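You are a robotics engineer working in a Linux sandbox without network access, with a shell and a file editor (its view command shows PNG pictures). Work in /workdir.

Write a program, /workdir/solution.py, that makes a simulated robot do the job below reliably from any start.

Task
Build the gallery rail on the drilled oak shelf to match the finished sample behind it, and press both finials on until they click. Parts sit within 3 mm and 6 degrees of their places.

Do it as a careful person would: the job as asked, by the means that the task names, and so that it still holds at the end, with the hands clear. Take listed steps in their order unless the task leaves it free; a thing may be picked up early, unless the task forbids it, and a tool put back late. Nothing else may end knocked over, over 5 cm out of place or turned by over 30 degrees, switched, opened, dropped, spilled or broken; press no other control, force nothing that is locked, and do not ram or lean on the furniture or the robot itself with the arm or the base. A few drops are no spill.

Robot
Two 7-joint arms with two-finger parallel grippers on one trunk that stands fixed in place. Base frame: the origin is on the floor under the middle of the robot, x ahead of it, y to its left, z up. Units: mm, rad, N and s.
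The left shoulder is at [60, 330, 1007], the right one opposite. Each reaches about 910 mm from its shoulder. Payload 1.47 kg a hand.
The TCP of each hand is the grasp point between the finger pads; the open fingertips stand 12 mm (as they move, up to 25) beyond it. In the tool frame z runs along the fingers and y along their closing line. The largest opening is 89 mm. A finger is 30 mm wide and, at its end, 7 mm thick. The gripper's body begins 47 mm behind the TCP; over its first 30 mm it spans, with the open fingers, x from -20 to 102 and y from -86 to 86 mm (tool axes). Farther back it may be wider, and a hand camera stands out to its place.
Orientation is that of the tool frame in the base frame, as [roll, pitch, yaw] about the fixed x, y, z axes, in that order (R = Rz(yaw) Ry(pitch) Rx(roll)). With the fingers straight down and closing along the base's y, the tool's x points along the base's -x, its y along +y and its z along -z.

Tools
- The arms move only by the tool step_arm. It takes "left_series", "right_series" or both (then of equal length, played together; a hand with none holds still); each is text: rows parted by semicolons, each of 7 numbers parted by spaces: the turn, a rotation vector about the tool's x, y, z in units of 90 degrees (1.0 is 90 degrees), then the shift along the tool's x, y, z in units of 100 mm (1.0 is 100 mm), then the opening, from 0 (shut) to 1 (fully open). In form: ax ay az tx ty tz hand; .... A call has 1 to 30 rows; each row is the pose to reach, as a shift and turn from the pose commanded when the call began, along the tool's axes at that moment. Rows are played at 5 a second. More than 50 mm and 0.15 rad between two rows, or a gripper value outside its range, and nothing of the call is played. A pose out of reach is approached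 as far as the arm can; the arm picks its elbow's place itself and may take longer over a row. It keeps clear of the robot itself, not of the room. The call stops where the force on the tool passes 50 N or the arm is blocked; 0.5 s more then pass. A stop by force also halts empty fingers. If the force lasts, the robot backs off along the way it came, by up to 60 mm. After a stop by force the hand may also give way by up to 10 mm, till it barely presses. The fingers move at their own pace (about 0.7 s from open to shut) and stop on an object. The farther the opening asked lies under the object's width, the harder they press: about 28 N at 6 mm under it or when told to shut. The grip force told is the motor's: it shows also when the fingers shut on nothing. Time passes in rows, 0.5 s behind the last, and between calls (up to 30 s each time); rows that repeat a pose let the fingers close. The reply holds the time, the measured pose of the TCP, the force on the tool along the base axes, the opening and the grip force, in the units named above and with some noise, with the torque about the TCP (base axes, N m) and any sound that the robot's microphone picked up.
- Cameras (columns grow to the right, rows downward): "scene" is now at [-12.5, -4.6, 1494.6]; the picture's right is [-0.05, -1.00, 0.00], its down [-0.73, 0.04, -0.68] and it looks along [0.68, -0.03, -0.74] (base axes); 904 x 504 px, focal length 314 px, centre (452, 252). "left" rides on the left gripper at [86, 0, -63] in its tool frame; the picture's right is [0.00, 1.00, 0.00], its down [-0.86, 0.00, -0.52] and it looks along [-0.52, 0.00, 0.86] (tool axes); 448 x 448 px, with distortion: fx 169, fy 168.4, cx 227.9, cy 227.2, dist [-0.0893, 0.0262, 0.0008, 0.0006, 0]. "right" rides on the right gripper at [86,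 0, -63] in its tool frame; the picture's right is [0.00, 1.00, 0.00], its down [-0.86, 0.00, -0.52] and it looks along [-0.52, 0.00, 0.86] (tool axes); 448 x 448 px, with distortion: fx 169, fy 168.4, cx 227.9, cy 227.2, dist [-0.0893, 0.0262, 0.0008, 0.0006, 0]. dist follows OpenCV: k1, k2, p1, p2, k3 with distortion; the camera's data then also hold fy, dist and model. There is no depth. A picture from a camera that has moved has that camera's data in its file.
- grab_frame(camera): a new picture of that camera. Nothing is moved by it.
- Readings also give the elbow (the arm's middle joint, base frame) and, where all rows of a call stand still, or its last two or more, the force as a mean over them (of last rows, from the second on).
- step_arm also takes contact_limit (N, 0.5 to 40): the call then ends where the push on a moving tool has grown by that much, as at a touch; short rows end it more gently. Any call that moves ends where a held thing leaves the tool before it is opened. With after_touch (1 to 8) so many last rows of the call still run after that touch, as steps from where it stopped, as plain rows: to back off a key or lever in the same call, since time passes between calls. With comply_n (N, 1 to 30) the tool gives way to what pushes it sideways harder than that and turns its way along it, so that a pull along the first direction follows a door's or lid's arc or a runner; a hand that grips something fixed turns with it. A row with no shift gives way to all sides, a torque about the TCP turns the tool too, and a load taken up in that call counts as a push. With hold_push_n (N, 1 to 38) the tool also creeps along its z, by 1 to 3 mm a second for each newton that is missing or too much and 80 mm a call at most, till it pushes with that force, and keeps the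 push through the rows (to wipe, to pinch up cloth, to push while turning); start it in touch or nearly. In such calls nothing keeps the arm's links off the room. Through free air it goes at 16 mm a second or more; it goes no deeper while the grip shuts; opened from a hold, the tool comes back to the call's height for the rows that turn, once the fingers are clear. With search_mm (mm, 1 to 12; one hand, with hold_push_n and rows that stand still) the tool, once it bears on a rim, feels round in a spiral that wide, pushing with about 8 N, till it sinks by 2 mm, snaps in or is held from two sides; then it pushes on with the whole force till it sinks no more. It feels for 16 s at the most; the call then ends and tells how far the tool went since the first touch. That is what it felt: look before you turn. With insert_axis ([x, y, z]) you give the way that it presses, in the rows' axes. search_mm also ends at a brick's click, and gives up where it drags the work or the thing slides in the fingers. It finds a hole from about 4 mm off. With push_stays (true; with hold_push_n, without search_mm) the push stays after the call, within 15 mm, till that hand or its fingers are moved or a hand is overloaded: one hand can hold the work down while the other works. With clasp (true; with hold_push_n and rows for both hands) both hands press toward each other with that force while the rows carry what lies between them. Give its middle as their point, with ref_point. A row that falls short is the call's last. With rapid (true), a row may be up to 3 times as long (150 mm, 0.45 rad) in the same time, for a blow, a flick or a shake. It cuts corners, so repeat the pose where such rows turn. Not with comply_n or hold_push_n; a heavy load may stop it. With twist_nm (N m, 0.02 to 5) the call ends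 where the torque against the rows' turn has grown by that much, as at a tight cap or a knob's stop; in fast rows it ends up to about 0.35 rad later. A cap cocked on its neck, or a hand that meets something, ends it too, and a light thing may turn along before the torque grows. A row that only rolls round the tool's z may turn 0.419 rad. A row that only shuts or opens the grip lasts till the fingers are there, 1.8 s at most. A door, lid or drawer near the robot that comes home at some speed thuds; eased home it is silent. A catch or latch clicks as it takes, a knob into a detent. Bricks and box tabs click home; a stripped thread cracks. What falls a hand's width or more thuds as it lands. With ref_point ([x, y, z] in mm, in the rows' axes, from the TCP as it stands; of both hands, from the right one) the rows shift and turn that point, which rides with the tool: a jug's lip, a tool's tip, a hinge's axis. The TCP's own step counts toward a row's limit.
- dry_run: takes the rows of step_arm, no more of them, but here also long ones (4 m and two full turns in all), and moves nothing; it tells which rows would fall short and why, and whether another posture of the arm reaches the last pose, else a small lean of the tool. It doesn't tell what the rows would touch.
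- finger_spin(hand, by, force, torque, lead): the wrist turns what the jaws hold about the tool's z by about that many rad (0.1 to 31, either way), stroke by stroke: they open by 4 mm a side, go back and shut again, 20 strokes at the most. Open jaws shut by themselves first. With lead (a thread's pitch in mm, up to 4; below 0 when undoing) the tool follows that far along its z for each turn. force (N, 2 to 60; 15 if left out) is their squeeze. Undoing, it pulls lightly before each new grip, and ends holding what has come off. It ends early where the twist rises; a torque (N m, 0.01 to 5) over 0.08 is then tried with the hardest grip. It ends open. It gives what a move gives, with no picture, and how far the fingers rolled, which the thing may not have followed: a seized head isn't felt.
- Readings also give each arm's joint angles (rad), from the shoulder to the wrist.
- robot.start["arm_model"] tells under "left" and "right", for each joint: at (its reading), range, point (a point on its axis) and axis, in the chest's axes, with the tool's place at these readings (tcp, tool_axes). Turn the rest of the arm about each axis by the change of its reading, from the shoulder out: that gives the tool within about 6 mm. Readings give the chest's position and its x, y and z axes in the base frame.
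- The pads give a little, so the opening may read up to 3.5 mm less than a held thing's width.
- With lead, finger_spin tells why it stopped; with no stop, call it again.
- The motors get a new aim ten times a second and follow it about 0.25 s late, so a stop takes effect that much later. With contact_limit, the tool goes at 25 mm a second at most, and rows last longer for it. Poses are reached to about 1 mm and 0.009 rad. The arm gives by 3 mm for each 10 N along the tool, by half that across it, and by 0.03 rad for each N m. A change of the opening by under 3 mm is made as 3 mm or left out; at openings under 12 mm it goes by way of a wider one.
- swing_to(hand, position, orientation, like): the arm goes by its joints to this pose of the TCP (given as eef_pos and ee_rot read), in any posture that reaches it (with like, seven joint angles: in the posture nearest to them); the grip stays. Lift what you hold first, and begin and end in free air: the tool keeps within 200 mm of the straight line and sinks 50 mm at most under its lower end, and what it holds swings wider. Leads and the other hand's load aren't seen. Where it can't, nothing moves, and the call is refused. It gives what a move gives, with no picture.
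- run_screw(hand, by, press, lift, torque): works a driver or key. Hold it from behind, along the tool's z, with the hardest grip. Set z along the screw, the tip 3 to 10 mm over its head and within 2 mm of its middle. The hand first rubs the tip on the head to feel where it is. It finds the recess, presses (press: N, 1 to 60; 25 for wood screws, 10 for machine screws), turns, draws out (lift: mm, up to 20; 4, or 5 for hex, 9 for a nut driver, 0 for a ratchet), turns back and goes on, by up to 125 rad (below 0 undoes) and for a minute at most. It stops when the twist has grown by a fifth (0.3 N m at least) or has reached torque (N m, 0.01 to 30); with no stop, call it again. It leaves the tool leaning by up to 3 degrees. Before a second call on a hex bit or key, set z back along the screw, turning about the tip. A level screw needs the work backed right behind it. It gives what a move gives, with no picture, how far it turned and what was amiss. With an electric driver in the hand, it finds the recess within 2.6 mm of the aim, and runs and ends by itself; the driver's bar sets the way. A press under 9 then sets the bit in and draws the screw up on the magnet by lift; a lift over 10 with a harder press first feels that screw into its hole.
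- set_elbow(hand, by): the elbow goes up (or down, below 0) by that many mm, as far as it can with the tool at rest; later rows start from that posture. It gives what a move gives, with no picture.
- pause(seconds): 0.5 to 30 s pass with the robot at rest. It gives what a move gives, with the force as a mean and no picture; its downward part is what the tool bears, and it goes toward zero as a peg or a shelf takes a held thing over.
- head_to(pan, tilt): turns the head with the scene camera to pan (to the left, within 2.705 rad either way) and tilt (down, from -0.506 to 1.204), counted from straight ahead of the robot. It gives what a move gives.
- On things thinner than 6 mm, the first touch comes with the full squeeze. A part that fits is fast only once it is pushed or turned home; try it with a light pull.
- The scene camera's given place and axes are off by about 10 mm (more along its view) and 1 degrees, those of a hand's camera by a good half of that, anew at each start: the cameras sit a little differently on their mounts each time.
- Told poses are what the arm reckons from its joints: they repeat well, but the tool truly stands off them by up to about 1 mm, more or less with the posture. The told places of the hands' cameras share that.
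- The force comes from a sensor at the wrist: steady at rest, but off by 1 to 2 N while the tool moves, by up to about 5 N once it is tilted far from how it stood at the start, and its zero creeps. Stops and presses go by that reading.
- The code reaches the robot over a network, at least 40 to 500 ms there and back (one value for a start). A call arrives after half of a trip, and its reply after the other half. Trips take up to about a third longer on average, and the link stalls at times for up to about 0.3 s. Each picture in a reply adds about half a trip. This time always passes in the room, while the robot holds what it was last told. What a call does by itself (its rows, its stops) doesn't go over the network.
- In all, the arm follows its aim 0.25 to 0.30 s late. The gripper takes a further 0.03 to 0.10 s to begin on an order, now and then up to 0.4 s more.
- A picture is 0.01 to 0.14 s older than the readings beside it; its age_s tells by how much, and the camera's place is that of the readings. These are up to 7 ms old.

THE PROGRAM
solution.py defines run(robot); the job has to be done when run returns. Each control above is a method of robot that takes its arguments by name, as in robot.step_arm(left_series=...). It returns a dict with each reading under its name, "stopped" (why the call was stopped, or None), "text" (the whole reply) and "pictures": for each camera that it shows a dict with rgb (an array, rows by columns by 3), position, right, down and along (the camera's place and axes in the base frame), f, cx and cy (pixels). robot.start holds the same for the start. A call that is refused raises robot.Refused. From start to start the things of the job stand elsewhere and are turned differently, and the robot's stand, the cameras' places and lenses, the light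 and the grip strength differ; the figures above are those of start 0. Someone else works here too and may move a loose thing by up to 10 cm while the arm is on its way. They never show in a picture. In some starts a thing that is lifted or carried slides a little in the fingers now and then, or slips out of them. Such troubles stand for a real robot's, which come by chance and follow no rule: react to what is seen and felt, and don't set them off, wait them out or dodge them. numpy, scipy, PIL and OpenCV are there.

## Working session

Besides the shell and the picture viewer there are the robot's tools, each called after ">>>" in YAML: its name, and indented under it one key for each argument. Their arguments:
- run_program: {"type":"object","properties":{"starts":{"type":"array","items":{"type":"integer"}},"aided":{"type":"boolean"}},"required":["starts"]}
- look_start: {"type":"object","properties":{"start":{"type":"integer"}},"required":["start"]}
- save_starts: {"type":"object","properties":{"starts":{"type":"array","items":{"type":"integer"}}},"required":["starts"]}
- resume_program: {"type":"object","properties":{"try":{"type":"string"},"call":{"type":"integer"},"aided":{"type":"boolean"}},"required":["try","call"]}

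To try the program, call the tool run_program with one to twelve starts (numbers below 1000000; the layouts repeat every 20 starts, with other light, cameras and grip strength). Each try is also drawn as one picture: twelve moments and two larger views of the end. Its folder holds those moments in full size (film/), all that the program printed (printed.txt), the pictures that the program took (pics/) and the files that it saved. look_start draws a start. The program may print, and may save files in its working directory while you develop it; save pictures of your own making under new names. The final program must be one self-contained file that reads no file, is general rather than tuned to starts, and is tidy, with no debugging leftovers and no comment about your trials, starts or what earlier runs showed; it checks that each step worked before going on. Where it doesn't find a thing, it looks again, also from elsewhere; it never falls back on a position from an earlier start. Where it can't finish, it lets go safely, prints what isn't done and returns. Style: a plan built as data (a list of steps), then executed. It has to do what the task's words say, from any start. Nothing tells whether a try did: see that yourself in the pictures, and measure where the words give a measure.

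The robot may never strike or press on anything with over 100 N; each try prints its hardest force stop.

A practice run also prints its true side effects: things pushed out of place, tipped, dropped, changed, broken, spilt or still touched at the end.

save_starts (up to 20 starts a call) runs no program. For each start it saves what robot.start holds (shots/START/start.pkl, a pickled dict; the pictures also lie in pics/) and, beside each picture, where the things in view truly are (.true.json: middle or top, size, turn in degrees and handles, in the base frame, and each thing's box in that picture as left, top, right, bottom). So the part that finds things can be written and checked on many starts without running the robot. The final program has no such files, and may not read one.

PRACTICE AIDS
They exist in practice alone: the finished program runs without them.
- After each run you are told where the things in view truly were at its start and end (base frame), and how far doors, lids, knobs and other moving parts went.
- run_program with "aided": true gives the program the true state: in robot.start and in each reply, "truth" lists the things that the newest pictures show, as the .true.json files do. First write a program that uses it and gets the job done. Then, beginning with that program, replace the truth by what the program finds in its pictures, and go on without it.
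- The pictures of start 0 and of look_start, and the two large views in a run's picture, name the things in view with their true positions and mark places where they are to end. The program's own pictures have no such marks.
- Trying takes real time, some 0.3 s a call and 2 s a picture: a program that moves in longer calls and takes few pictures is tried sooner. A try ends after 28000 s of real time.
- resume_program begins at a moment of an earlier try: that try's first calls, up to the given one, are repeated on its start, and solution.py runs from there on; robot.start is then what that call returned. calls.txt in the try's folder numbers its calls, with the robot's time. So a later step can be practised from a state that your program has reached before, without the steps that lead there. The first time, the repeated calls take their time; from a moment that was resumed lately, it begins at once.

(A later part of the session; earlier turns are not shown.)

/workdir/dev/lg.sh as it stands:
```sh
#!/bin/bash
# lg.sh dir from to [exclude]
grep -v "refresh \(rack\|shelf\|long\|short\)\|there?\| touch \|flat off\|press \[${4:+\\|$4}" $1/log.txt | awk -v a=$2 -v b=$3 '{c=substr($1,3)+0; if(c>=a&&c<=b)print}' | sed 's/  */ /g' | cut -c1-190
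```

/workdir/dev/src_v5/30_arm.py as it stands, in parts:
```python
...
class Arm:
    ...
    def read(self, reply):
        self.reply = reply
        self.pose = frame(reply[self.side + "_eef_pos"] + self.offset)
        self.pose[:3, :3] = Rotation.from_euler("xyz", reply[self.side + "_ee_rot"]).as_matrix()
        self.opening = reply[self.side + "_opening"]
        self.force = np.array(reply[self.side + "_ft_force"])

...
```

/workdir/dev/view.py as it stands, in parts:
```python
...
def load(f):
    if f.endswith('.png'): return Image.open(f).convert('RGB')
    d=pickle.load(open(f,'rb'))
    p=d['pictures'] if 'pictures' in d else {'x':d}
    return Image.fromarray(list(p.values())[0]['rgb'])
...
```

>>> run_program:
  starts: [201,202,203,204,206,207,209,210,214,215,217,219]
  aided: true

```text
start 201: the program ran to its end; ended at 1074 s after 663 calls; force stops 0; side effects: none; picture: runs/033_start201/film.png
truly, at the start (base frame, mm): drilled oak shelf middle [745.0, 90.0, 751.0], turned -90.0 degrees; turned spindle middle [676.0, 471.0, 781.0], turned -90.0 degrees; turned spindle middle [676.0, 435.0, 781.0], turned -90.0 degrees; turned spindle middle [676.0, 399.0, 781.0], turned -90.0 degrees; turned spindle middle [676.0, 363.0, 781.0], turned -90.0 degrees; turned spindle middle [724.0, 471.0, 781.0], turned -90.0 degrees; turned spindle middle [724.0, 435.0, 781.0], turned -90.0 degrees; turned spindle middle [724.0, 399.0, 781.0], turned -90.0 degrees; turned spindle middle [724.0, 363.0, 781.0], turned -90.0 degrees; dark corner post middle [676.0, 507.0, 788.0], turned -90.0 degrees; short top rail middle [771.0, -196.0, 747.0], turned -86.0 degrees; dark corner post middle [724.0, 507.0, 788.0], turned -90.0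 degrees; short top rail middle [750.0, -282.0, 747.0], turned -103.0 degrees; long top rail middle [581.0, 51.0, 747.0], turned -88.0 degrees; dark finial middle [566.0, -199.0, 752.0], turned -85.0 degrees; dark finial middle [608.0, -247.0, 749.0], turned -154.0 degrees
truly, at the end (base frame, mm): drilled oak shelf middle [745.0, 90.0, 751.0], turned -90.0 degrees; turned spindle middle [805.0, 270.0, 784.0], turned -102.0 degrees; turned spindle middle [683.0, 198.0, 784.0], turned -149.0 degrees; turned spindle middle [683.0, 126.0, 784.0], turned -159.0 degrees; turned spindle middle [683.0, 54.0, 784.0], turned -159.0 degrees; turned spindle middle [745.0, 270.0, 784.0], turned -160.0 degrees; turned spindle middle [683.0, -18.0, 784.0], turned -169.0 degrees; dark corner post middle [683.0, -90.0, 791.0], turned 180.0 degrees; short top rail middle [745.0, -90.0, 814.0], turned -90.0 degrees; dark corner post middle [683.0, 270.0, 791.0], turned -109.0 degrees; short top rail middle [745.0, 270.0, 814.0], turned -90.0 degrees; long top rail middle [683.0, 90.0, 814.0], turned -90.0 degrees; dark finial middle [683.0, -90.0, 833.0], turned -74.0 degrees; dark finial middle [683.0, 270.0, 833.0], turned 146.0 degrees
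Mishap: a finial did not click.

start 202: the program ran to its end; ended at 1144 s after 605 calls; force stops 0; side effects: none; picture: runs/033_start202/film.png
truly, at the start (base frame, mm): drilled oak shelf middle [745.0, 90.0, 751.0], turned -90.0 degrees; turned spindle middle [676.0, 471.0, 781.0], turned -90.0 degrees; turned spindle middle [676.0, 435.0, 781.0], turned -90.0 degrees; turned spindle middle [676.0, 399.0, 781.0], turned -90.0 degrees; turned spindle middle [676.0, 363.0, 781.0], turned -90.0 degrees; turned spindle middle [724.0, 471.0, 781.0], turned -90.0 degrees; turned spindle middle [724.0, 435.0, 781.0], turned -90.0 degrees; turned spindle middle [724.0, 399.0, 781.0], turned -90.0 degrees; turned spindle middle [724.0, 363.0, 781.0], turned -90.0 degrees; dark corner post middle [676.0, 507.0, 788.0], turned -90.0 degrees; short top rail middle [711.0, -197.0, 747.0], turned -105.0 degrees; dark corner post middle [724.0, 507.0, 788.0], turned -90.0 degrees; short top rail middle [709.0, -291.0, 747.0], turned -82.0 degrees; long top rail middle [593.0, 157.0, 747.0], turned -98.0 degrees; dark finial middle [607.0, -117.0, 749.0], turned -154.0 degrees; dark finial middle [527.0, -240.0, 752.0], turned -66.0 degrees
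truly, at the end (base frame, mm): drilled oak shelf middle [745.0, 90.0, 751.0], turned -90.0 degrees; turned spindle middle [805.0, 270.0, 784.0], turned -101.0 degrees; turned spindle middle [683.0, 198.0, 784.0], turned -149.0 degrees; turned spindle middle [683.0, 126.0, 784.0], turned -159.0 degrees; turned spindle middle [683.0, 54.0, 784.0], turned -159.0 degrees; turned spindle middle [745.0, 270.0, 784.0], turned -150.0 degrees; turned spindle middle [683.0, -18.0, 784.0], turned -170.0 degrees; dark corner post middle [683.0, -90.0, 791.0], turned -179.0 degrees; short top rail middle [745.0, 270.0, 814.0], turned -90.0 degrees; dark corner post middle [683.0, 270.0, 791.0], turned -110.0 degrees; short top rail middle [745.0, -90.0, 814.0], turned -90.0 degrees; long top rail middle [683.0, 90.0, 814.0], turned -90.0 degrees; dark finial middle [683.0, 270.0, 833.0], turned 142.0 degrees; dark finial middle [683.0, -90.0, 833.0], turned -41.0 degrees

start 203: the program ran to its end; ended at 1169 s after 682 calls; force stops 0; side effects: none; picture: runs/033_start203/film.png
truly, at the start (base frame, mm): drilled oak shelf middle [729.0, -3.0, 751.0], turned 99.0 degrees; turned spindle middle [676.0, 421.0, 781.0], turned -90.0 degrees; turned spindle middle [676.0, 385.0, 781.0], turned -90.0 degrees; turned spindle middle [676.0, 349.0, 781.0], turned -90.0 degrees; turned spindle middle [676.0, 313.0, 781.0], turned -90.0 degrees; turned spindle middle [724.0, 421.0, 781.0], turned -90.0 degrees; turned spindle middle [724.0, 385.0, 781.0], turned -90.0 degrees; turned spindle middle [724.0, 349.0, 781.0], turned -90.0 degrees; turned spindle middle [724.0, 313.0, 781.0], turned -90.0 degrees; dark corner post middle [676.0, 457.0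, 788.0], turned -90.0 degrees; short top rail middle [739.0, -263.0, 747.0], turned -91.0 degrees; dark corner post middle [724.0, 457.0, 788.0], turned -90.0 degrees; short top rail middle [763.0, -344.0, 747.0], turned -60.0 degrees; long top rail middle [551.0, -8.0, 747.0], turned -100.0 degrees; dark finial middle [556.0, -226.0, 752.0], turned -85.0 degrees; dark finial middle [554.0, -267.0, 752.0], turned -83.0 degrees
truly, at the end (base frame, mm): drilled oak shelf middle [729.0, -3.0, 751.0], turned 99.0 degrees; turned spindle middle [643.0, 166.0, 784.0], turned -115.0 degrees; turned spindle middle [774.0, 113.0, 784.0], turned -157.0 degrees; turned spindle middle [785.0, 41.0, 784.0], turned -157.0 degrees; turned spindle middle [696.0, -190.0, 784.0], turned 169.0 degrees; turned spindle middle [702.0, 175.0, 784.0], turned -113.0 degrees; turned spindle middle [796.0, -30.0, 784.0], turned 176.0 degrees; turned spindle middle [807.0, -101.0, 784.0], turned 155.0 degrees; turned spindle middle [756.0, -181.0, 784.0], turned -158.0 degrees; dark corner post middle [817.0, -172.0, 791.0], turned 170.0 degrees; short top rail middle [756.0, -181.0, 814.0], turned 99.0 degrees; dark corner post middle [764.0, 184.0, 791.0], turned 177.0 degrees; short top rail middle [702.0, 175.0, 814.0], turned 98.0 degrees; long top rail middle [790.0, 6.0, 814.0], turned -81.0 degrees; dark finial middle [764.0, 184.0, 833.0], turned -78.0 degrees; dark finial middle [817.0, -172.0, 833.0], turned -23.0 degrees
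Mishap: the long rail stands proud.

start 204: the program ran to its end; ended at 1353 s after 690 calls; force stops 0; side effects: none; picture: runs/033_start204/film.png
truly, at the start (base frame, mm): drilled oak shelf middle [745.0, -60.0, 751.0], turned -90.0 degrees; turned spindle middle [676.0, 321.0, 781.0], turned -90.0 degrees; turned spindle middle [676.0, 285.0, 781.0], turned -90.0 degrees; turned spindle middle [676.0, 249.0, 781.0], turned -90.0 degrees; turned spindle middle [676.0, 213.0, 781.0], turned -90.0 degrees; turned spindle middle [724.0, 321.0, 781.0], turned -90.0 degrees; turned spindle middle [724.0, 285.0, 781.0], turned -90.0 degrees; turned spindle middle [724.0, 249.0, 781.0], turned -90.0 degrees; turned spindle middle [724.0, 213.0, 781.0], turned -90.0 degrees; dark corner post middle [676.0, 357.0, 788.0], turned -90.0 degrees; short top rail middle [707.0, -355.0, 747.0], turned -95.0 degrees; dark corner post middle [724.0, 357.0, 788.0], turned -90.0 degrees; short top rail middle [726.0, -436.0, 747.0], turned -85.0 degrees; long top rail middle [586.0, -122.0, 747.0], turned 74.0 degrees; dark finial middle [556.0, -357.0, 752.0], turned -90.0 degrees; dark finial middle [559.0, -401.0, 752.0], turned -94.0 degrees
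truly, at the end (base frame, mm): drilled oak shelf middle [745.0, -60.0, 751.0], turned -90.0 degrees; turned spindle middle [683.0, -168.0, 784.0], turned -70.0 degrees; turned spindle middle [683.0, -96.0, 784.0], turned -120.0 degrees; turned spindle middle [733.0, -330.0, 748.0], turned 110.0 degrees; turned spindle middle [805.0, -240.0, 784.0], turned -109.0 degrees; turned spindle middle [805.0, 120.0, 784.0], turned -170.0 degrees; turned spindle middle [683.0, 48.0, 784.0], turned -159.0 degrees; turned spindle middle [683.0, -24.0, 784.0], turned -60.0 degrees; turned spindle middle [745.0, -240.0, 784.0], turned -169.0 degrees; dark corner post middle [683.0, -240.0, 791.0], turned -77.0 degrees; short top rail middle [707.0, -355.0, 747.0], turned -95.0 degrees; dark corner post middle [683.0, 120.0, 791.0], turned -110.0 degrees; short top rail middle [726.0, -436.0, 747.0], turned -85.0 degrees; long top rail middle [586.0, -122.0, 747.0], turned 74.0 degrees; dark finial middle [556.0, -357.0, 752.0], turned -90.0 degrees; dark finial middle [559.0, -401.0, 752.0], turned -94.0 degrees
Mishap: the spindle slipped out of the fingers.
Mishap: no way to stand a spindle.
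Mishap: no way to stand a spindle.
Mishap: no way to stand a spindle.
Mishap: no way to stand a spindle.
Mishap: no way to stand a spindle.
Mishap: no way to stand a spindle.
Mishap: no way to stand a spindle.
Mishap: no way to stand a spindle.
Mishap: no way to stand a spindle.
Mishap: no way to stand a spindle.
Mishap: no way to stand a spindle.
Mishap: no way to stand a spindle.
Mishap: no way to stand a spindle.
Mishap: no way to stand a spindle.
Not done: stand a spindle.
Not done: lay a short rail.
Not done: lay a short rail.
Not done: lay the long rail.
Not done: press the long rail down.
Not done: press the long rail down.
Not done: set a finial on its post.
Not done: press a finial home.
Not done: set a finial on its post.
Not done: press a finial home.
Not done: press a short rail down.
Not done: press a short rail down.

start 206: the program ran to its end; ended at 1071 s after 586 calls; force stops 0; side effects: none; picture: runs/033_start206/film.png
truly, at the start (base frame, mm): drilled oak shelf middle [745.0, 40.0, 751.0], turned -90.0 degrees; turned spindle middle [676.0, 421.0, 781.0], turned -90.0 degrees; turned spindle middle [676.0, 385.0, 781.0], turned -90.0 degrees; turned spindle middle [676.0, 349.0, 781.0], turned -90.0 degrees; turned spindle middle [676.0, 313.0, 781.0], turned -90.0 degrees; turned spindle middle [724.0, 421.0, 781.0], turned -90.0 degrees; turned spindle middle [724.0, 385.0, 781.0], turned -90.0 degrees; turned spindle middle [724.0, 349.0, 781.0], turned -90.0 degrees; turned spindle middle [724.0, 313.0, 781.0], turned -90.0 degrees; dark corner post middle [676.0, 457.0, 788.0], turned -90.0 degrees; short top rail middle [770.0, -212.0, 747.0], turned -86.0 degrees; dark corner post middle [724.0, 457.0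, 788.0], turned -90.0 degrees; short top rail middle [686.0, -365.0, 747.0], turned 48.0 degrees; long top rail middle [570.0, -11.0, 747.0], turned -95.0 degrees; dark finial middle [644.0, -253.0, 752.0], turned -89.0 degrees; dark finial middle [562.0, -300.0, 752.0], turned -61.0 degrees
truly, at the end (base frame, mm): drilled oak shelf middle [745.0, 40.0, 751.0], turned -90.0 degrees; turned spindle middle [745.0, 220.0, 784.0], turned -160.0 degrees; turned spindle middle [805.0, 220.0, 784.0], turned -149.0 degrees; turned spindle middle [683.0, -68.0, 784.0], turned -169.0 degrees; turned spindle middle [683.0, 148.0, 784.0], turned -159.0 degrees; turned spindle middle [683.0, 76.0, 784.0], turned -159.0 degrees; turned spindle middle [683.0, 4.0, 784.0], turned -168.0 degrees; dark corner post middle [683.0, 220.0, 791.0], turned -110.0 degrees; short top rail middle [745.0, -140.0, 814.0], turned -90.0 degrees; dark corner post middle [683.0, -140.0, 791.0], turned -120.0 degrees; short top rail middle [745.0, 220.0, 814.0], turned -90.0 degrees; long top rail middle [683.0, 40.0, 814.0], turned -90.0 degrees; dark finial middle [683.0, -140.0, 833.0], turned -47.0 degrees; dark finial middle [683.0, 220.0, 833.0], turned 9.0 degrees

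start 207: the program ran to its end; ended at 2845 s after 1484 calls; force stops 0; side effects: none; picture: runs/033_start207/film.png
truly, at the start (base frame, mm): drilled oak shelf middle [718.0, -48.0, 751.0], turned -96.0 degrees; turned spindle middle [676.0, 371.0, 781.0], turned -90.0 degrees; turned spindle middle [676.0, 335.0, 781.0], turned -90.0 degrees; turned spindle middle [676.0, 299.0, 781.0], turned -90.0 degrees; turned spindle middle [676.0, 263.0, 781.0], turned -90.0 degrees; turned spindle middle [724.0, 371.0, 781.0], turned -90.0 degrees; turned spindle middle [724.0, 335.0, 781.0], turned -90.0 degrees; turned spindle middle [724.0, 299.0, 781.0], turned -90.0 degrees; turned spindle middle [724.0, 263.0, 781.0], turned -90.0 degrees; dark corner post middle [676.0, 407.0, 788.0], turned -90.0 degrees; short top rail middle [688.0, -297.0, 747.0], turned -90.0 degrees; dark corner post middle [724.0, 407.0, 788.0], turned -90.0 degrees; short top rail middle [700.0, -360.0, 747.0], turned -100.0 degrees; long top rail middle [543.0, 1.0, 747.0], turned 89.0 degrees; dark finial middle [575.0, -236.0, 749.0], turned -30.0 degrees; dark finial middle [575.0, -291.0, 752.0], turned -106.0 degrees
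truly, at the end (base frame, mm): drilled oak shelf middle [718.0, -48.0, 751.0], turned -96.0 degrees; turned spindle middle [660.0, -6.0, 784.0], turned -115.0 degrees; turned spindle middle [653.0, -78.0, 784.0], turned -175.0 degrees; turned spindle middle [645.0, -149.0, 784.0], turned -172.0 degrees; turned spindle middle [736.0, 131.0, 784.0], turned -71.0 degrees; turned spindle middle [795.0, 125.0, 784.0], turned -154.0 degrees; turned spindle middle [667.0, 66.0, 784.0], turned -164.0 degrees; dark corner post middle [638.0, -221.0, 791.0], turned -86.0 degrees; short top rail middle [735.0, 132.0, 814.0], turned -96.0 degrees; dark corner post middle [674.0, 138.0, 791.0], turned -116.0 degrees; short top rail middle [700.0, -227.0, 814.0], turned -96.0 degrees; long top rail middle [656.0, -42.0, 814.0], turned 84.0 degrees; dark finial middle [550.0, -153.0, 749.0], turned -52.0 degrees; dark finial middle [638.0, -221.0, 833.0], turned -113.0 degrees
Mishap: the spindle slipped out of the fingers.
Mishap: the finial is not where it was.
Not done: set a finial on its post.
Not done: press a finial home.
Not done: press a short rail down.
Not done: press a short rail down.

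start 209: the program ran to its end; ended at 1354 s after 841 calls; force stops 0; side effects: none; picture: runs/033_start209/film.png
truly, at the start (base frame, mm): drilled oak shelf middle [745.0, -10.0, 751.0], turned -90.0 degrees; turned spindle middle [676.0, 371.0, 781.0], turned -90.0 degrees; turned spindle middle [676.0, 335.0, 781.0], turned -90.0 degrees; turned spindle middle [676.0, 299.0, 781.0], turned -90.0 degrees; turned spindle middle [676.0, 263.0, 781.0], turned -90.0 degrees; turned spindle middle [724.0, 371.0, 781.0], turned -90.0 degrees; turned spindle middle [724.0, 335.0, 781.0], turned -90.0 degrees; turned spindle middle [724.0, 299.0, 781.0], turned -90.0 degrees; turned spindle middle [724.0, 263.0, 781.0], turned -90.0 degrees; dark corner post middle [676.0, 407.0, 788.0], turned -90.0 degrees; short top rail middle [767.0, -294.0, 747.0], turned -86.0 degrees; dark corner post middle [724.0, 407.0, 788.0], turned -90.0 degrees; short top rail middle [696.0, -412.0, 747.0], turned -53.0 degrees; long top rail middle [605.0, -53.0, 747.0], turned -81.0 degrees; dark finial middle [571.0, -299.0, 752.0], turned -57.0 degrees; dark finial middle [527.0, -287.0, 752.0], turned -85.0 degrees
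truly, at the end (base frame, mm): drilled oak shelf middle [745.0, -10.0, 751.0], turned -90.0 degrees; turned spindle middle [683.0, 26.0, 784.0], turned -120.0 degrees; turned spindle middle [683.0, -46.0, 784.0], turned -169.0 degrees; turned spindle middle [683.0, -118.0, 784.0], turned -179.0 degrees; turned spindle middle [805.0, -190.0, 784.0], turned -100.0 degrees; turned spindle middle [683.0, 98.0, 784.0], turned -159.0 degrees; turned spindle middle [745.0, -190.0, 784.0], turned 171.0 degrees; dark corner post middle [683.0, -190.0, 791.0], turned -79.0 degrees; short top rail middle [745.0, -190.0, 814.0], turned -90.0 degrees; dark corner post middle [683.0, 170.0, 791.0], turned -110.0 degrees; short top rail middle [745.0, 171.0, 814.0], turned -90.0 degrees; long top rail middle [683.0, -10.0, 817.0], turned -90.0 degrees; dark finial middle [571.0, -299.0, 752.0], turned -57.0 degrees; dark finial middle [527.0, -287.0, 752.0], turned -85.0 degrees
Mishap: the long rail stands proud.
Mishap: no way to lay the long rail.
Mishap: no way to lay the long rail.
Mishap: no way to lay the long rail.
Mishap: no way to lay the long rail.
Mishap: no way to lay the long rail.
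Mishap: no way to lay the long rail.
Mishap: no way to lay the long rail.
Mishap: no way to lay the long rail.
Mishap: no way to lay the long rail.
Mishap: no way to lay the long rail.
Mishap: no way to lay the long rail.
Mishap: no way to lay the long rail.
Mishap: no way to lay the long rail.
Mishap: no way to lay the long rail.
Not done: lay the long rail.
Not done: press the long rail down.
Not done: set a finial on its post.
Not done: press a finial home.
Not done: set a finial on its post.
Not done: press a finial home.
Not done: press a short rail down.
Not done: press a short rail down.

start 210: the program ran to its end; ended at 1386 s after 821 calls; force stops 0; side effects: none; picture: runs/033_start210/film.png
truly, at the start (base frame, mm): drilled oak shelf middle [762.0, 59.0, 751.0], turned 83.0 degrees; turned spindle middle [676.0, 421.0, 781.0], turned -90.0 degrees; turned spindle middle [676.0, 385.0, 781.0], turned -90.0 degrees; turned spindle middle [676.0, 349.0, 781.0], turned -90.0 degrees; turned spindle middle [676.0, 313.0, 781.0], turned -90.0 degrees; turned spindle middle [724.0, 421.0, 781.0], turned -90.0 degrees; turned spindle middle [724.0, 385.0, 781.0], turned -90.0 degrees; turned spindle middle [724.0, 349.0, 781.0], turned -90.0 degrees; turned spindle middle [724.0, 313.0, 781.0], turned -90.0 degrees; dark corner post middle [676.0, 457.0, 788.0], turned -90.0 degrees; short top rail middle [741.0, -253.0, 747.0], turned -102.0 degrees; dark corner post middle [724.0, 457.0, 788.0], turned -90.0 degrees; short top rail middle [704.0, -343.0, 747.0], turned -95.0 degrees; long top rail middle [570.0, 107.0, 747.0], turned -93.0 degrees; dark finial middle [586.0, -249.0, 752.0], turned -66.0 degrees; dark finial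 middle [547.0, -208.0, 752.0], turned -105.0 degrees
truly, at the end (base frame, mm): drilled oak shelf middle [762.0, 59.0, 751.0], turned 83.0 degrees; turned spindle middle [837.0, 158.0, 784.0], turned -146.0 degrees; turned spindle middle [827.0, 86.0, 784.0], turned -157.0 degrees; turned spindle middle [809.0, -56.0, 784.0], turned -166.0 degrees; turned spindle middle [725.0, 244.0, 784.0], turned -111.0 degrees; turned spindle middle [784.0, 237.0, 784.0], turned -146.0 degrees; turned spindle middle [819.0, 15.0, 784.0], turned -156.0 degrees; turned spindle middle [679.0, -113.0, 784.0], turned -178.0 degrees; short top rail middle [739.0, -120.0, 814.0], turned 83.0 degrees; dark corner post middle [846.0, 229.0, 791.0], turned -177.0 degrees; short top rail middle [784.0, 237.0, 814.0], turned 82.0 degrees; long top rail middle [823.0, 50.0, 814.0], turned -97.0 degrees; dark finial middle [846.0, 229.0, 833.0], turned -30.0 degrees; dark finial middle [800.0, -128.0, 833.0], turned -70.0 degrees
Mishap: the long rail does not sit in the fingers as it should.

start 214: the program ran to its end; ended at 1232 s after 670 calls; force stops 0; side effects: none; picture: runs/033_start214/film.png
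truly, at the start (base frame, mm): drilled oak shelf middle [767.0, 3.0, 751.0], turned 100.0 degrees; turned spindle middle [676.0, 371.0, 781.0], turned -90.0 degrees; turned spindle middle [676.0, 335.0, 781.0], turned -90.0 degrees; turned spindle middle [676.0, 299.0, 781.0], turned -90.0 degrees; turned spindle middle [676.0, 263.0, 781.0], turned -90.0 degrees; turned spindle middle [724.0, 371.0, 781.0], turned -90.0 degrees; turned spindle middle [724.0, 335.0, 781.0], turned -90.0 degrees; turned spindle middle [724.0, 299.0, 781.0], turned -90.0 degrees; turned spindle middle [724.0, 263.0, 781.0], turned -90.0 degrees; dark corner post middle [676.0, 407.0, 788.0], turned -90.0 degrees; short top rail middle [749.0, -309.0, 747.0], turned -92.0 degrees; dark corner post middle [724.0, 407.0, 788.0], turned -90.0 degrees; short top rail middle [725.0, -376.0, 747.0], turned -91.0 degrees; long top rail middle [564.0, -8.0, 747.0], turned -98.0 degrees; dark finial middle [595.0, -256.0, 752.0], turned -71.0 degrees; dark finial middle [580.0, -339.0, 752.0], turned -121.0 degrees
truly, at the end (base frame, mm): drilled oak shelf middle [767.0, 3.0, 751.0], turned 100.0 degrees; turned spindle middle [741.0, -185.0, 784.0], turned -81.0 degrees; turned spindle middle [822.0, 50.0, 784.0], turned -68.0 degrees; turned spindle middle [848.0, -92.0, 784.0], turned -149.0 degrees; turned spindle middle [800.0, -174.0, 784.0], turned -169.0 degrees; turned spindle middle [735.0, 180.0, 784.0], turned -99.0 degrees; turned spindle middle [676.0, 169.0, 784.0], turned -148.0 degrees; turned spindle middle [809.0, 121.0, 784.0], turned -158.0 degrees; turned spindle middle [835.0, -21.0, 784.0], turned -158.0 degrees; dark corner post middle [861.0, -163.0, 791.0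], turned 172.0 degrees; short top rail middle [735.0, 180.0, 814.0], turned 101.0 degrees; short top rail middle [800.0, -174.0, 814.0], turned 100.0 degrees; long top rail middle [828.0, 14.0, 814.0], turned -80.0 degrees; dark finial middle [796.0, 191.0, 833.0], turned -66.0 degrees; dark finial middle [861.0, -163.0, 833.0], turned -162.0 degrees
Mishap: the short rail is not where it was.

start 215: the program ran to its end; ended at 1667 s after 975 calls; force stops 0; side effects: none; picture: runs/033_start215/film.png
truly, at the start (base frame, mm): drilled oak shelf middle [755.0, 97.0, 751.0], turned -89.0 degrees; turned spindle middle [676.0, 471.0, 781.0], turned -90.0 degrees; turned spindle middle [676.0, 435.0, 781.0], turned -90.0 degrees; turned spindle middle [676.0, 399.0, 781.0], turned -90.0 degrees; turned spindle middle [676.0, 363.0, 781.0], turned -90.0 degrees; turned spindle middle [724.0, 471.0, 781.0], turned -90.0 degrees; turned spindle middle [724.0, 435.0, 781.0], turned -90.0 degrees; turned spindle middle [724.0, 399.0, 781.0], turned -90.0 degrees; turned spindle middle [724.0, 363.0, 781.0], turned -90.0 degrees; dark corner post middle [676.0, 507.0, 788.0], turned -90.0 degrees; short top rail middle [744.0, -197.0, 747.0], turned -75.0 degrees; dark corner post middle [724.0, 507.0, 788.0], turned -90.0 degrees; short top rail middle [724.0, -281.0, 747.0], turned -72.0 degrees; long top rail middle [560.0, 93.0, 747.0], turned -100.0 degrees; dark finial middle [598.0, -180.0, 749.0], turned -134.0 degrees; dark finial middle [566.0, -235.0, 752.0], turned -95.0 degrees
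truly, at the end (base frame, mm): drilled oak shelf middle [755.0, 97.0, 751.0], turned -89.0 degrees; turned spindle middle [692.0, 132.0, 784.0], turned -120.0 degrees; turned spindle middle [694.0, 60.0, 784.0], turned -158.0 degrees; turned spindle middle [751.0, 277.0, 784.0], turned -128.0 degrees; turned spindle middle [811.0, 279.0, 784.0], turned -169.0 degrees; turned spindle middle [691.0, 204.0, 784.0], turned -159.0 degrees; turned spindle middle [695.0, -12.0, 784.0], turned -168.0 degrees; turned spindle middle [758.0, -83.0, 784.0], turned 170.0 degrees; turned spindle middle [818.0, -81.0, 784.0], turned 159.0 degrees; dark corner post middle [697.0, -84.0, 791.0], turned -66.0 degrees; short top rail middle [751.0, 278.0, 814.0], turned -89.0 degrees; dark corner post middle [689.0, 276.0, 791.0], turned -109.0 degrees; short top rail middle [758.0, -83.0, 814.0], turned -89.0 degrees; long top rail middle [693.0, 96.0, 817.0], turned -89.0 degrees; dark finial middle [598.0, -180.0, 749.0], turned -134.0 degrees; dark finial middle [566.0, -235.0, 752.0], turned -95.0 degrees
Mishap: the spindle slipped out of the fingers.
Mishap: the spindle slipped out of the fingers.
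Mishap: the fingers did not get hold of the short rail.
Mishap: the long rail stands proud.
Mishap: no way to lay the long rail.
Mishap: no way to lay the long rail.
Mishap: no way to lay the long rail.
Mishap: no way to lay the long rail.
Mishap: no way to lay the long rail.
Mishap: no way to lay the long rail.
Mishap: no way to lay the long rail.
Mishap: no way to lay the long rail.
Mishap: no way to lay the long rail.
Mishap: no way to lay the long rail.
Mishap: no way to lay the long rail.
Not done: lay the long rail.
Not done: press the long rail down.
Not done: set a finial on its post.
Not done: press a finial home.
Not done: set a finial on its post.
Not done: press a finial home.
Not done: press a short rail down.
Not done: press a short rail down.

start 217: the program ran to its end; ended at 1217 s after 665 calls; force stops 0; side effects: none; picture: runs/033_start217/film.png
truly, at the start (base frame, mm): drilled oak shelf middle [745.0, 40.0, 751.0], turned -90.0 degrees; turned spindle middle [676.0, 421.0, 781.0], turned -90.0 degrees; turned spindle middle [676.0, 385.0, 781.0], turned -90.0 degrees; turned spindle middle [676.0, 349.0, 781.0], turned -90.0 degrees; turned spindle middle [676.0, 313.0, 781.0], turned -90.0 degrees; turned spindle middle [724.0, 421.0, 781.0], turned -90.0 degrees; turned spindle middle [724.0, 385.0, 781.0], turned -90.0 degrees; turned spindle middle [724.0, 349.0, 781.0], turned -90.0 degrees; turned spindle middle [724.0, 313.0, 781.0], turned -90.0 degrees; dark corner post middle [676.0, 457.0, 788.0], turned -90.0 degrees; short top rail middle [723.0, -244.0, 747.0], turned -79.0 degrees; dark corner post middle [724.0, 457.0, 788.0], turned -90.0 degrees; short top rail middle [720.0, -326.0, 747.0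], turned -73.0 degrees; long top rail middle [595.0, 153.0, 747.0], turned -102.0 degrees; dark finial middle [541.0, -156.0, 749.0], turned 74.0 degrees; dark finial middle [533.0, -213.0, 752.0], turned -92.0 degrees
truly, at the end (base frame, mm): drilled oak shelf middle [745.0, 40.0, 751.0], turned -90.0 degrees; turned spindle middle [745.0, 220.0, 784.0], turned -160.0 degrees; turned spindle middle [805.0, 220.0, 784.0], turned -149.0 degrees; turned spindle middle [683.0, -68.0, 784.0], turned -169.0 degrees; turned spindle middle [683.0, 148.0, 784.0], turned -159.0 degrees; turned spindle middle [683.0, 76.0, 784.0], turned -157.0 degrees; turned spindle middle [683.0, 4.0, 784.0], turned -168.0 degrees; dark corner post middle [683.0, 220.0, 791.0], turned -111.0 degrees; short top rail middle [745.0, -140.0, 814.0], turned -90.0 degrees; dark corner post middle [683.0, -140.0, 791.0], turned -122.0 degrees; short top rail middle [745.0, 220.0, 814.0], turned -90.0 degrees; long top rail middle [683.0, 40.0, 814.0], turned -90.0 degrees; dark finial middle [683.0, 220.0, 833.0], turned -160.0 degrees; dark finial middle [683.0, -140.0, 833.0], turned -59.0 degrees
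Mishap: the long rail stands proud.

start 219: the program ran to its end; ended at 1026 s after 597 calls; force stops 0; side effects: none; picture: runs/033_start219/film.png
truly, at the start (base frame, mm): drilled oak shelf middle [745.0, -10.0, 751.0], turned -90.0 degrees; turned spindle middle [676.0, 371.0, 781.0], turned -90.0 degrees; turned spindle middle [676.0, 335.0, 781.0], turned -90.0 degrees; turned spindle middle [676.0, 299.0, 781.0], turned -90.0 degrees; turned spindle middle [676.0, 263.0, 781.0], turned -90.0 degrees; turned spindle middle [724.0, 371.0, 781.0], turned -90.0 degrees; turned spindle middle [724.0, 335.0, 781.0], turned -90.0 degrees; turned spindle middle [724.0, 299.0, 781.0], turned -90.0 degrees; turned spindle middle [724.0, 263.0, 781.0], turned -90.0 degrees; dark corner post middle [676.0, 407.0, 788.0], turned -90.0 degrees; short top rail middle [754.0, -284.0, 747.0], turned -94.0 degrees; dark corner post middle [724.0, 407.0, 788.0], turned -90.0 degrees; short top rail middle [707.0, -367.0, 747.0], turned -70.0 degrees; long top rail middle [572.0, -16.0, 747.0], turned 93.0 degrees; dark finial middle [555.0, -323.0, 752.0], turned -65.0 degrees; dark finial middle [539.0, -269.0, 752.0], turned -61.0 degrees
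truly, at the end (base frame, mm): drilled oak shelf middle [745.0, -10.0, 751.0], turned -90.0 degrees; turned spindle middle [683.0, 26.0, 784.0], turned -120.0 degrees; turned spindle middle [683.0, -46.0, 784.0], turned -169.0 degrees; turned spindle middle [683.0, -118.0, 784.0], turned -178.0 degrees; turned spindle middle [745.0, 170.0, 784.0], turned -160.0 degrees; turned spindle middle [805.0, 170.0, 784.0], turned -148.0 degrees; turned spindle middle [683.0, 98.0, 784.0], turned -159.0 degrees; turned spindle middle [745.0, -190.0, 784.0], turned 172.0 degrees; dark corner post middle [683.0, -190.0, 791.0], turned -78.0 degrees; short top rail middle [745.0, -190.0, 814.0], turned -90.0 degrees; dark corner post middle [683.0, 170.0, 791.0], turned -109.0 degrees; short top rail middle [745.0, 170.0, 814.0], turned -90.0 degrees; long top rail middle [683.0, -10.0, 814.0], turned 90.0 degrees; dark finial middle [683.0, -190.0, 833.0], turned 35.0 degrees; dark finial middle [683.0, 170.0, 833.0], turned -56.0 degrees
```

```bash
cd /workdir
for s in 209 215 203 217; do echo "== $s"; awk '/===== lay the long/{p=1} p{print} /TROUBLE/{if(p)exit}' runs/033_start$s/log.txt | grep -v "refresh long" | sed 's/  */ /g' | cut -c1-150 | awk '/press/{last=$0;n++; next} {if(last)print last; last=""; print}'; done
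```

```text
== 209
[c459 v75 t743] ===== lay the long rail 0.25 left [604.97 -53.67 747.48] [-80.61 14.93 0.02] grip [ 6.49 0. 30.12] 36.00 -> [683.29 -10.66 814.29] [-8
[c468 v76 t760] gripped 20.00 [-0.8 -1.3 -0.5] [-0.67 0.96 0.5 0.05 0.24 -0.18]
[c471 v77 t763] in hand [-0.01 0.78 -0.1 0.04 -0.11 -0.02] 0.94 at [634.57 -22.42 772.04]
[c473 v78 t766] refresh shelf [-0.29 -0.04 -0. 0. 0. -0.39] 1.00
[c475 v78 t769] put [0. 0.] from [-0.35 -0.33 20.86 -0.01 0.07 -0.14]
[c477 v78 t775] touch -17.20 [-0.5 0.6 2.2] [-0.14, -0.09, 0.03]
[c477 v78 t775] put at [-0.94 -0.49 3.74 -0.13 0.64 -0.22] 20.00
[c499 v78 t811] press [-0. 0. 0.] [-0.78 -0.84 -0. ] [0.1 0.59 5.7 ] [-0.9 0.3 7. ] 0.00
[c501 v78 t813] TROUBLE the long rail stands proud
== 215
[c653 v131 t1133] ===== lay the long rail 0.31 left [559.99 92.5 747.28] [-99.95 0.2 -0.01] grip [-0. 0. 27.09] 36.00 -> [693.54 95.61 813.62] [-88.55
[c660 v132 t1147] gripped 20.00 [-0.4 0.6 1.5] [-0.36 0.13 -0.21 -0.19 -0.17 -0.04]
[c663 v133 t1151] in hand [-0.48 0.3 -0.17 0.03 -0.01 -0.06] 0.93 at [633.49 95.98 768.2 ]
[c665 v134 t1154] refresh shelf [-0.19 -0. -0.1 0.07 0.03 -0.02] 1.00
[c671 v134 t1161] put [0. 0.] from [-0.34 -0.13 20.26 0.1 -0.01 0.07]
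[c673 v134 t1164] touch -5.00 [ 0.3 -0.5 2.4] [-0.51, 0.01, 0.03]
[c673 v134 t1164] put at [-0.08 0.48 15.26 0.16 0.33 0.07] 20.00
[c676 v134 t1168] touch -2.80 [-0.1 -0.1 2.4] [-0.52, -0.04, 0.02]
[c676 v134 t1168] put at [-0.09 -1.02 14.06 0.16 0.28 0.07] 20.00
[c679 v134 t1173] touch -4.10 [ 0. -0.5 2.5] [-0.56, -0.02, 0.01]
[c679 v134 t1173] put at [ 0.96 -0.19 11.76 -0.13 0.22 0.07] 20.00
[c682 v134 t1178] touch -9.80 [-0.9 0.1 4.1] [0.13, -0.05, -0.03]
[c682 v134 t1178] put at [ 0.44 0.52 3.86 -0.13 -0.53 -0.04] 20.00
[c705 v134 t1216] press [-10. 0. 5.] [-1.8 -1.39 -3. ] [-0.25 0.28 5.67] [-0.5 0.7 10. ] 0.00
[c707 v134 t1219] TROUBLE the long rail stands proud
== 203
[c467 v82 t807] ===== lay the long rail 1.73 left [551.82 -8.35 748.12] [-100.23 34.84 -0.01] grip [78.11 0. 31.16] 36.00 -> [790.78 5.42 814.77] [-81
[c476 v83 t825] gripped 20.10 [0.2 0.3 0.3] [ 0.87 0.08 -0.23 -0.23 0.15 -0.18]
[c479 v84 t829] in hand [-0.47 0.17 0.02 0.02 0.11 0.02] 0.99 at [622.87 -42.92 760.6 ]
[c481 v85 t832] refresh shelf [-0.67 0.35 -0.07 -0.04 -0.04 -0.1 ] 0.99
[c484 v85 t836] put [0. 0.] from [ 0.33 -0.08 20.49 0.11 -0.15 0.04]
[c486 v85 t842] touch -18.90 [-0.8 0.3 3.6] [-0.08, 0.02, -0.02]
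[c486 v85 t842] put at [ 0.3 -0.78 1.82 -0.03 0.02 -0.14] 20.10
[c499 v85 t866] press [100. -0. -20.] [-0.13 -0.08 3.24] [-0.13 -0.08 3.24] [0.5 0.2 6.2] 0.00
[c501 v85 t868] TROUBLE the long rail stands proud
== 217
[c432 v80 t833] ===== lay the long rail 0.21 right [595.1 152.51 747.09] [78.43 14.94 0.03] grip [-6.49 -0. 30.12] 36.00 -> [682.62 39.95 813.81] [89.
[c442 v81 t852] gripped 20.00 [-0.5 0.9 -1.1] [ 0.1 -0.19 0.32 -0.16 -0.12 0.15]
[c445 v82 t855] in hand [-0.01 0.18 0.07 -0.04 0.14 0.07] 0.95 at [634.83 51.25 768.84]
[c447 v83 t858] refresh shelf [ 0.37 0.16 0.04 -0.08 -0.05 0.05] 1.00
[c452 v83 t865] put [0. 0.] from [-0.38 -0.15 21.08 -0.12 -0.12 -0.1 ]
[c454 v83 t870] touch -16.30 [-0.6 -0.3 2. ] [0.17, -0.1, 0.05]
[c454 v83 t870] put at [ 0.01 -0.31 4.84 -0.12 -0.63 0.01] 20.00
[c457 v83 t874] touch -3.30 [-0.8 -0.4 2.5] [0.16, -0.07, 0.13]
[c457 v83 t874] put at [ 0.32 -0.92 3.92 0.1 -0.46 -0.22] 20.00
[c468 v83 t894] press [-0. 0. 0.] [-1.43 1.07 0. ] [-0.05 -0.9 6.32] [ 0.1 -1.1 9.2] 0.00
[c470 v83 t896] TROUBLE the long rail stands proud
```

```bash
cd /workdir; for s in 209 215 203 217; do echo "== $s"; python - <<E
import pickle,re,glob
d='runs/033_start$s'
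L=open(d+'/log.txt').read().split('\n')
i=[k for k,l in enumerate(L) if 'stands proud' in l][0]; v=int(re.search(r' v(\d+)',L[i])[1])
for n in (v-1,v,v+1,v+4,v+5):
    T=pickle.load(open(d+'/v%03d.pkl'%n,'rb'))['truth']; T=T['things'] if isinstance(T,dict) else T
    if n in (v-1,v,v+4): print(n,[(t['name'].split()[0][:2]+t['name'].split()[-1][:2],[int(x) for x in t['centre']],t['tilt'],t.get('foot_top_z') if 'long' in t['name'] else '') for t in T if 'long' in t['name'] or (t['tilt']>0.4 and n>=v) or ('short' in t['name'] and n==v-1)])
print('\n'.join(re.sub(' +',' ',l)[:140] for l in L[i+1:i+30] if 'long' in l or '=====' in l or 'TROU' in l or 'put' in l)[:900])
E
done
```

```text
== 209
77 [('shra', [745, -190, 814], 0, ''), ('shra', [745, 171, 814], 0, ''), ('lora', [682, -9, 861], 0, [854.0, 868.0])]
78 [('tusp', [805, -190, 784], 1, ''), ('shra', [745, -190, 814], 1, ''), ('lora', [683, -10, 817], 1, [807.0, 828.0])]
82 [('tusp', [805, -190, 784], 1, ''), ('shra', [745, -190, 814], 1, ''), ('lora', [683, -10, 817], 1, [807.0, 828.0])]
[c525 v87 t850] TROUBLE no way to lay the long rail
[c549 v96 t888] TROUBLE no way to lay the long rail
[c573 v105 t925] TROUBLE no way to lay the long rail
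[c597 v114 t963] TROUBLE no way to lay the long rail
[c621 v123 t1002] TROUBLE no way to lay the long rail
== 215
133 [('shra', [751, 277, 814], 0, ''), ('shra', [759, -83, 814], 0, ''), ('lora', [694, 96, 860], 0, [853.0, 867.0])]
134 [('lora', [693, 96, 817], 4, [807.0, 828.0]), ('dafi', [598, -180, 749], 88, '')]
138 [('lora', [693, 96, 817], 4, [807.0, 828.0]), ('dafi', [598, -180, 749], 88, '')]
[c731 v143 t1258] TROUBLE no way to lay the long rail
[c755 v152 t1298] TROUBLE no way to lay the long rail
[c779 v161 t1339] TROUBLE no way to lay the long rail
[c803 v170 t1379] TROUBLE no way to lay the long rail
[c827 v179 t1419] TROUBLE no way to lay the long rail
== 203
84 [('shra', [757, -181, 814], 0, ''), ('shra', [703, 174, 814], 0, ''), ('lora', [791, 5, 860], 0, [853.0, 868.0])]
85 [('lora', [791, 6, 814], 0, [807.0, 821.0])]
89 [('lora', [791, 6, 814], 0, [807.0, 821.0])]
[c525 v94 t905] ===== lay the long rail 1.49 left [790.33 5.72 814.77] [-81.45 45. 0.12] grip [79.14 0. 30.35] 36.00 -> [790.33 5.72 814.77]
[c529 v95 t916] refresh long rail [ 0.02 -0.3 -0.04 0.01 0. 0.06] 0.98
[c547 v97 t942] put [0. 0.] from [-0.3 0.03 20.47 0.03 -0.18 0. ]
[c549 v97 t948] put at [-0.34 -0.75 4.88 -0.09 0.05 -0.05] 20.10
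[c552 v97 t952] put at [-0.35 -1.26 0.26 -0.01 0.11 -0.01] 20.10
== 217
82 [('shra', [745, -140, 814], 0, ''), ('shra', [745, 220, 814], 0, ''), ('lora', [682, 41, 861], 0, [853.0, 868.0])]
83 [('tusp', [683, 148, 784], 1, ''), ('lora', [683, 41, 817], 4, [807.0, 828.0]), ('dafi', [541, -156, 749], 88, '')]
87 [('tusp', [683, 148, 784], 1, ''), ('lora', [683, 41, 817], 4, [807.0, 828.0]), ('dafi', [541, -156, 749], 88, '')]
[c494 v92 t933] ===== lay the long rail 0.26 left [682.75 40.18 813.81] [-89.93 0.07 0.1 ] grip [-0. -0. 27.09] 36.00 -> [682.75 40.18 813.8
[c498 v93 t944] refresh long rail [-0.78 0.9 3.42 0.22 -0. -0.04] 0.89
[c512 v95 t964] put [0. 0.] from [-0.1 -0.06 20.6 0.07 0.28 0.05]
[c516 v95 t973] put at [-0.43 -0.13 0.2 0.06 0.4 0.05] 20.00
[c543 v95 t1016] ===== set a finial on its post 0.24 left [ 533.06 -213.39 752.4 ] [-57.51 19.99 -0. ] grip [ 7.47 -1.32 30.72] 35.00 -> [ 6
```

```bash
cd /workdir; echo 204; dev/lg.sh runs/033_start204 235 440 "put\|in hand\|gripped" | awk '/TROUBLE/{n++} n>=1&&n<=2' | grep -v "=====\ stand a post" | tail -12 | cut -c1-170; echo 207; grep "=====\|TROUBLE" runs/033_start207/log.txt | sed 's/  */ /g' | cut -c1-175 | sed -n '18,27p'; echo 203; grep "press \[" runs/033_start203/log.txt | head -5 | sed 's/  */ /g'; echo 201;  grep -B5 "did not click" runs/033_start201/log.txt | sed 's/  */ /g'; echo 210; grep -B7 "does not sit" runs/033_start210/log.txt | sed 's/  */ /g' | cut -c1-200
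```

```text
204
[c374 v76 t720] TROUBLE no way to stand a spindle
[c398 v85 t764] refresh finial [-0.16 0.03 -0.11 -0. 0. 4.5 ] 0.96
[c398 v85 t764] refresh finial [-0.34 0.1 -0.6 0.01 0. 7.51] 0.99
[c398 v85 t764] refresh spindle [ 0.05 0.1 0.76 -0. 0.01 -0.05] 0.90
[c398 v85 t764] TROUBLE no way to stand a spindle
[c422 v94 t811] refresh finial [ 0.74 0.38 0.15 -0. 0. -1.08] 0.98
[c422 v94 t811] refresh finial [ 0.51 0.26 0.13 0. 0. -6.38] 0.97
[c422 v94 t811] refresh spindle [ 0.05 0.14 0.16 0. -0. 0.48] 0.90
207
[c518 v97 t899] ===== set a finial on its post 0.28 right [ 576.42 -291.03 752.33] [48.42 10. 0. ] grip [-2.18 3.78 29.32] 35.00 -> [ 639.33 -220.9 832.84] [44.23 9.96 -0.07]
[c552 v101 t950] ===== set a finial on its post 3.00 right [ 576.95 -235.85 750.27] [151.72 -7.97 -0. ] grip [-19.06 0. 18.2 ] 35.00 -> [593.37 77.17 754.2 ] [-40. 60. 0.]
[c554 v102 t959] TROUBLE the finial is not where it was
[c584 v114 t1010] ===== clear away 2.73 right [ 576.73 -156.61 749.9 ] [-6.98 0.03 0.02] grip [-17.8 -0. 11.75] 39.50 -> [ 555. -175. 749.13] [30. -0. 0.]
[c603 v118 t1048] ===== clear away 2.67 right [ 551.32 -178.12 749.13] [1.06 0.02 0.01] grip [-17.8 -0. 11.75] 39.50 -> [ 555. -150. 749.13] [30. -0. 0.]
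[c623 v122 t1088] ===== clear away 2.63 right [ 551.53 -151.88 749.13] [0.04 0.01 0.01] grip [-17.8 -0. 11.75] 39.50 -> [ 555. -150. 749.13] [30. -0. 0.]
[c641 v126 t1124] ===== clear away 2.64 right [ 550.25 -153.85 749.23] [-0.81 0.02 0.01] grip [-17.8 -0. 11.75] 39.50 -> [ 555. -150. 749.13] [30. -0. 0.]
[c659 v130 t1161] ===== clear away 2.63 right [ 551.29 -153.18 749.13] [-0.29 0.02 0.01] grip [-17.8 -0. 11.75] 39.50 -> [ 555. -150. 749.13] [30. -0. 0.]
[c677 v134 t1198] ===== clear away 2.63 right [ 550.9 -153.03 749.13] [1.21 0.02 0.01] grip [-17.8 -0. 11.75] 39.50 -> [ 555. -150. 749.13] [30. -0. 0.]
[c695 v138 t1235] ===== clear away 2.63 right [ 554.29 -150.7 749.51] [-1.17 0.02 0.01] grip [-17.8 -0. 11.75] 39.50 -> [ 555. -150. 749.13] [30. -0. 0.]
203
[c495 v85 t861] press [100. -0. -20.] [ 0.01 -1. 9. ] [-0.23 -0.68 9.04] [ 0. -0.4 -0.3] 0.00
[c496 v85 t863] press [100. -0. -20.] [ 0.13 -0.66 6. ] [-0.13 0.52 5.94] [-0.2 0. -0.3] 0.00
[c497 v85 t864] press [100. -0. -20.] [ 0.19 -0.92 3. ] [-0.03 -0.38 3.74] [0.4 0.5 1.3] 0.00
[c498 v85 t865] press [100. -0. -20.] [-0.58 -0.94 -0. ] [-0.33 -0.18 3.44] [0.7 0.3 4.5] 0.00
[c499 v85 t866] press [100. -0. -20.] [-0.13 -0.08 3.24] [-0.13 -0.08 3.24] [0.5 0.2 6.2] 0.00
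201
[c533 v85 t872] press [20. -0. 0.] [-1.91 0.38 6. ] [-0.42 -0.38 7.41] [-0.1 0. -0.1] 10.00
[c534 v85 t874] press [20. -0. 0.] [-1.7 0.57 3. ] [-0.22 -0.18 4.31] [-0.1 0. 0.1] 10.00
[c535 v85 t875] press [20. -0. 0.] [-1.6 0.66 -0. ] [-0.12 0.12 1.11] [-0.1 0.1 0.2] 10.00
[c536 v85 t876] press [20. -0. 0.] [-1.54 0.61 -3. ] [0.38 0.62 0.21] [-0.3 -0.1 3. ] 10.40
[c537 v85 t877] press [20. -0. 0.] [0.08 0.32 0.01] [0.08 0.32 0.01] [-0.1 0.3 5.2] 10.40
[c539 v85 t880] TROUBLE a finial did not click
210
[c501 v82 t872] touch -0.40 [-0.2 0.1 3.5] [0.26, -0.09, 0.06]
[c501 v82 t872] put at [-1.46 0.21 13.07 -0.01 0.15 0.09] 24.00
[c505 v82 t876] put [-1. -1.73] from [ 1.68 -0.66 21.22 -0.25 -0.18 0.09]
[c507 v82 t880] touch -4.60 [0.1 0.2 3.8] [-0.2, 0.04, 0.06]
[c507 v82 t880] put at [ 2.14 -0.2 16.65 0.08 -0.47 0.03] 24.00
[c510 v83 t884] in hand [ 0.07 -0.95 -0.36 -0.08 -1.27 0.14] 0.33 at [617.55 61.08 769.28]
[c510 v83 t884] in hand, slack [-0.48 0.7 -5.17 -3.01 -7.25 -0.38] 0.38
[c510 v83 t884] TROUBLE the long rail does not sit in the fingers as it shouldgrep: warning: stray \ before white space
```

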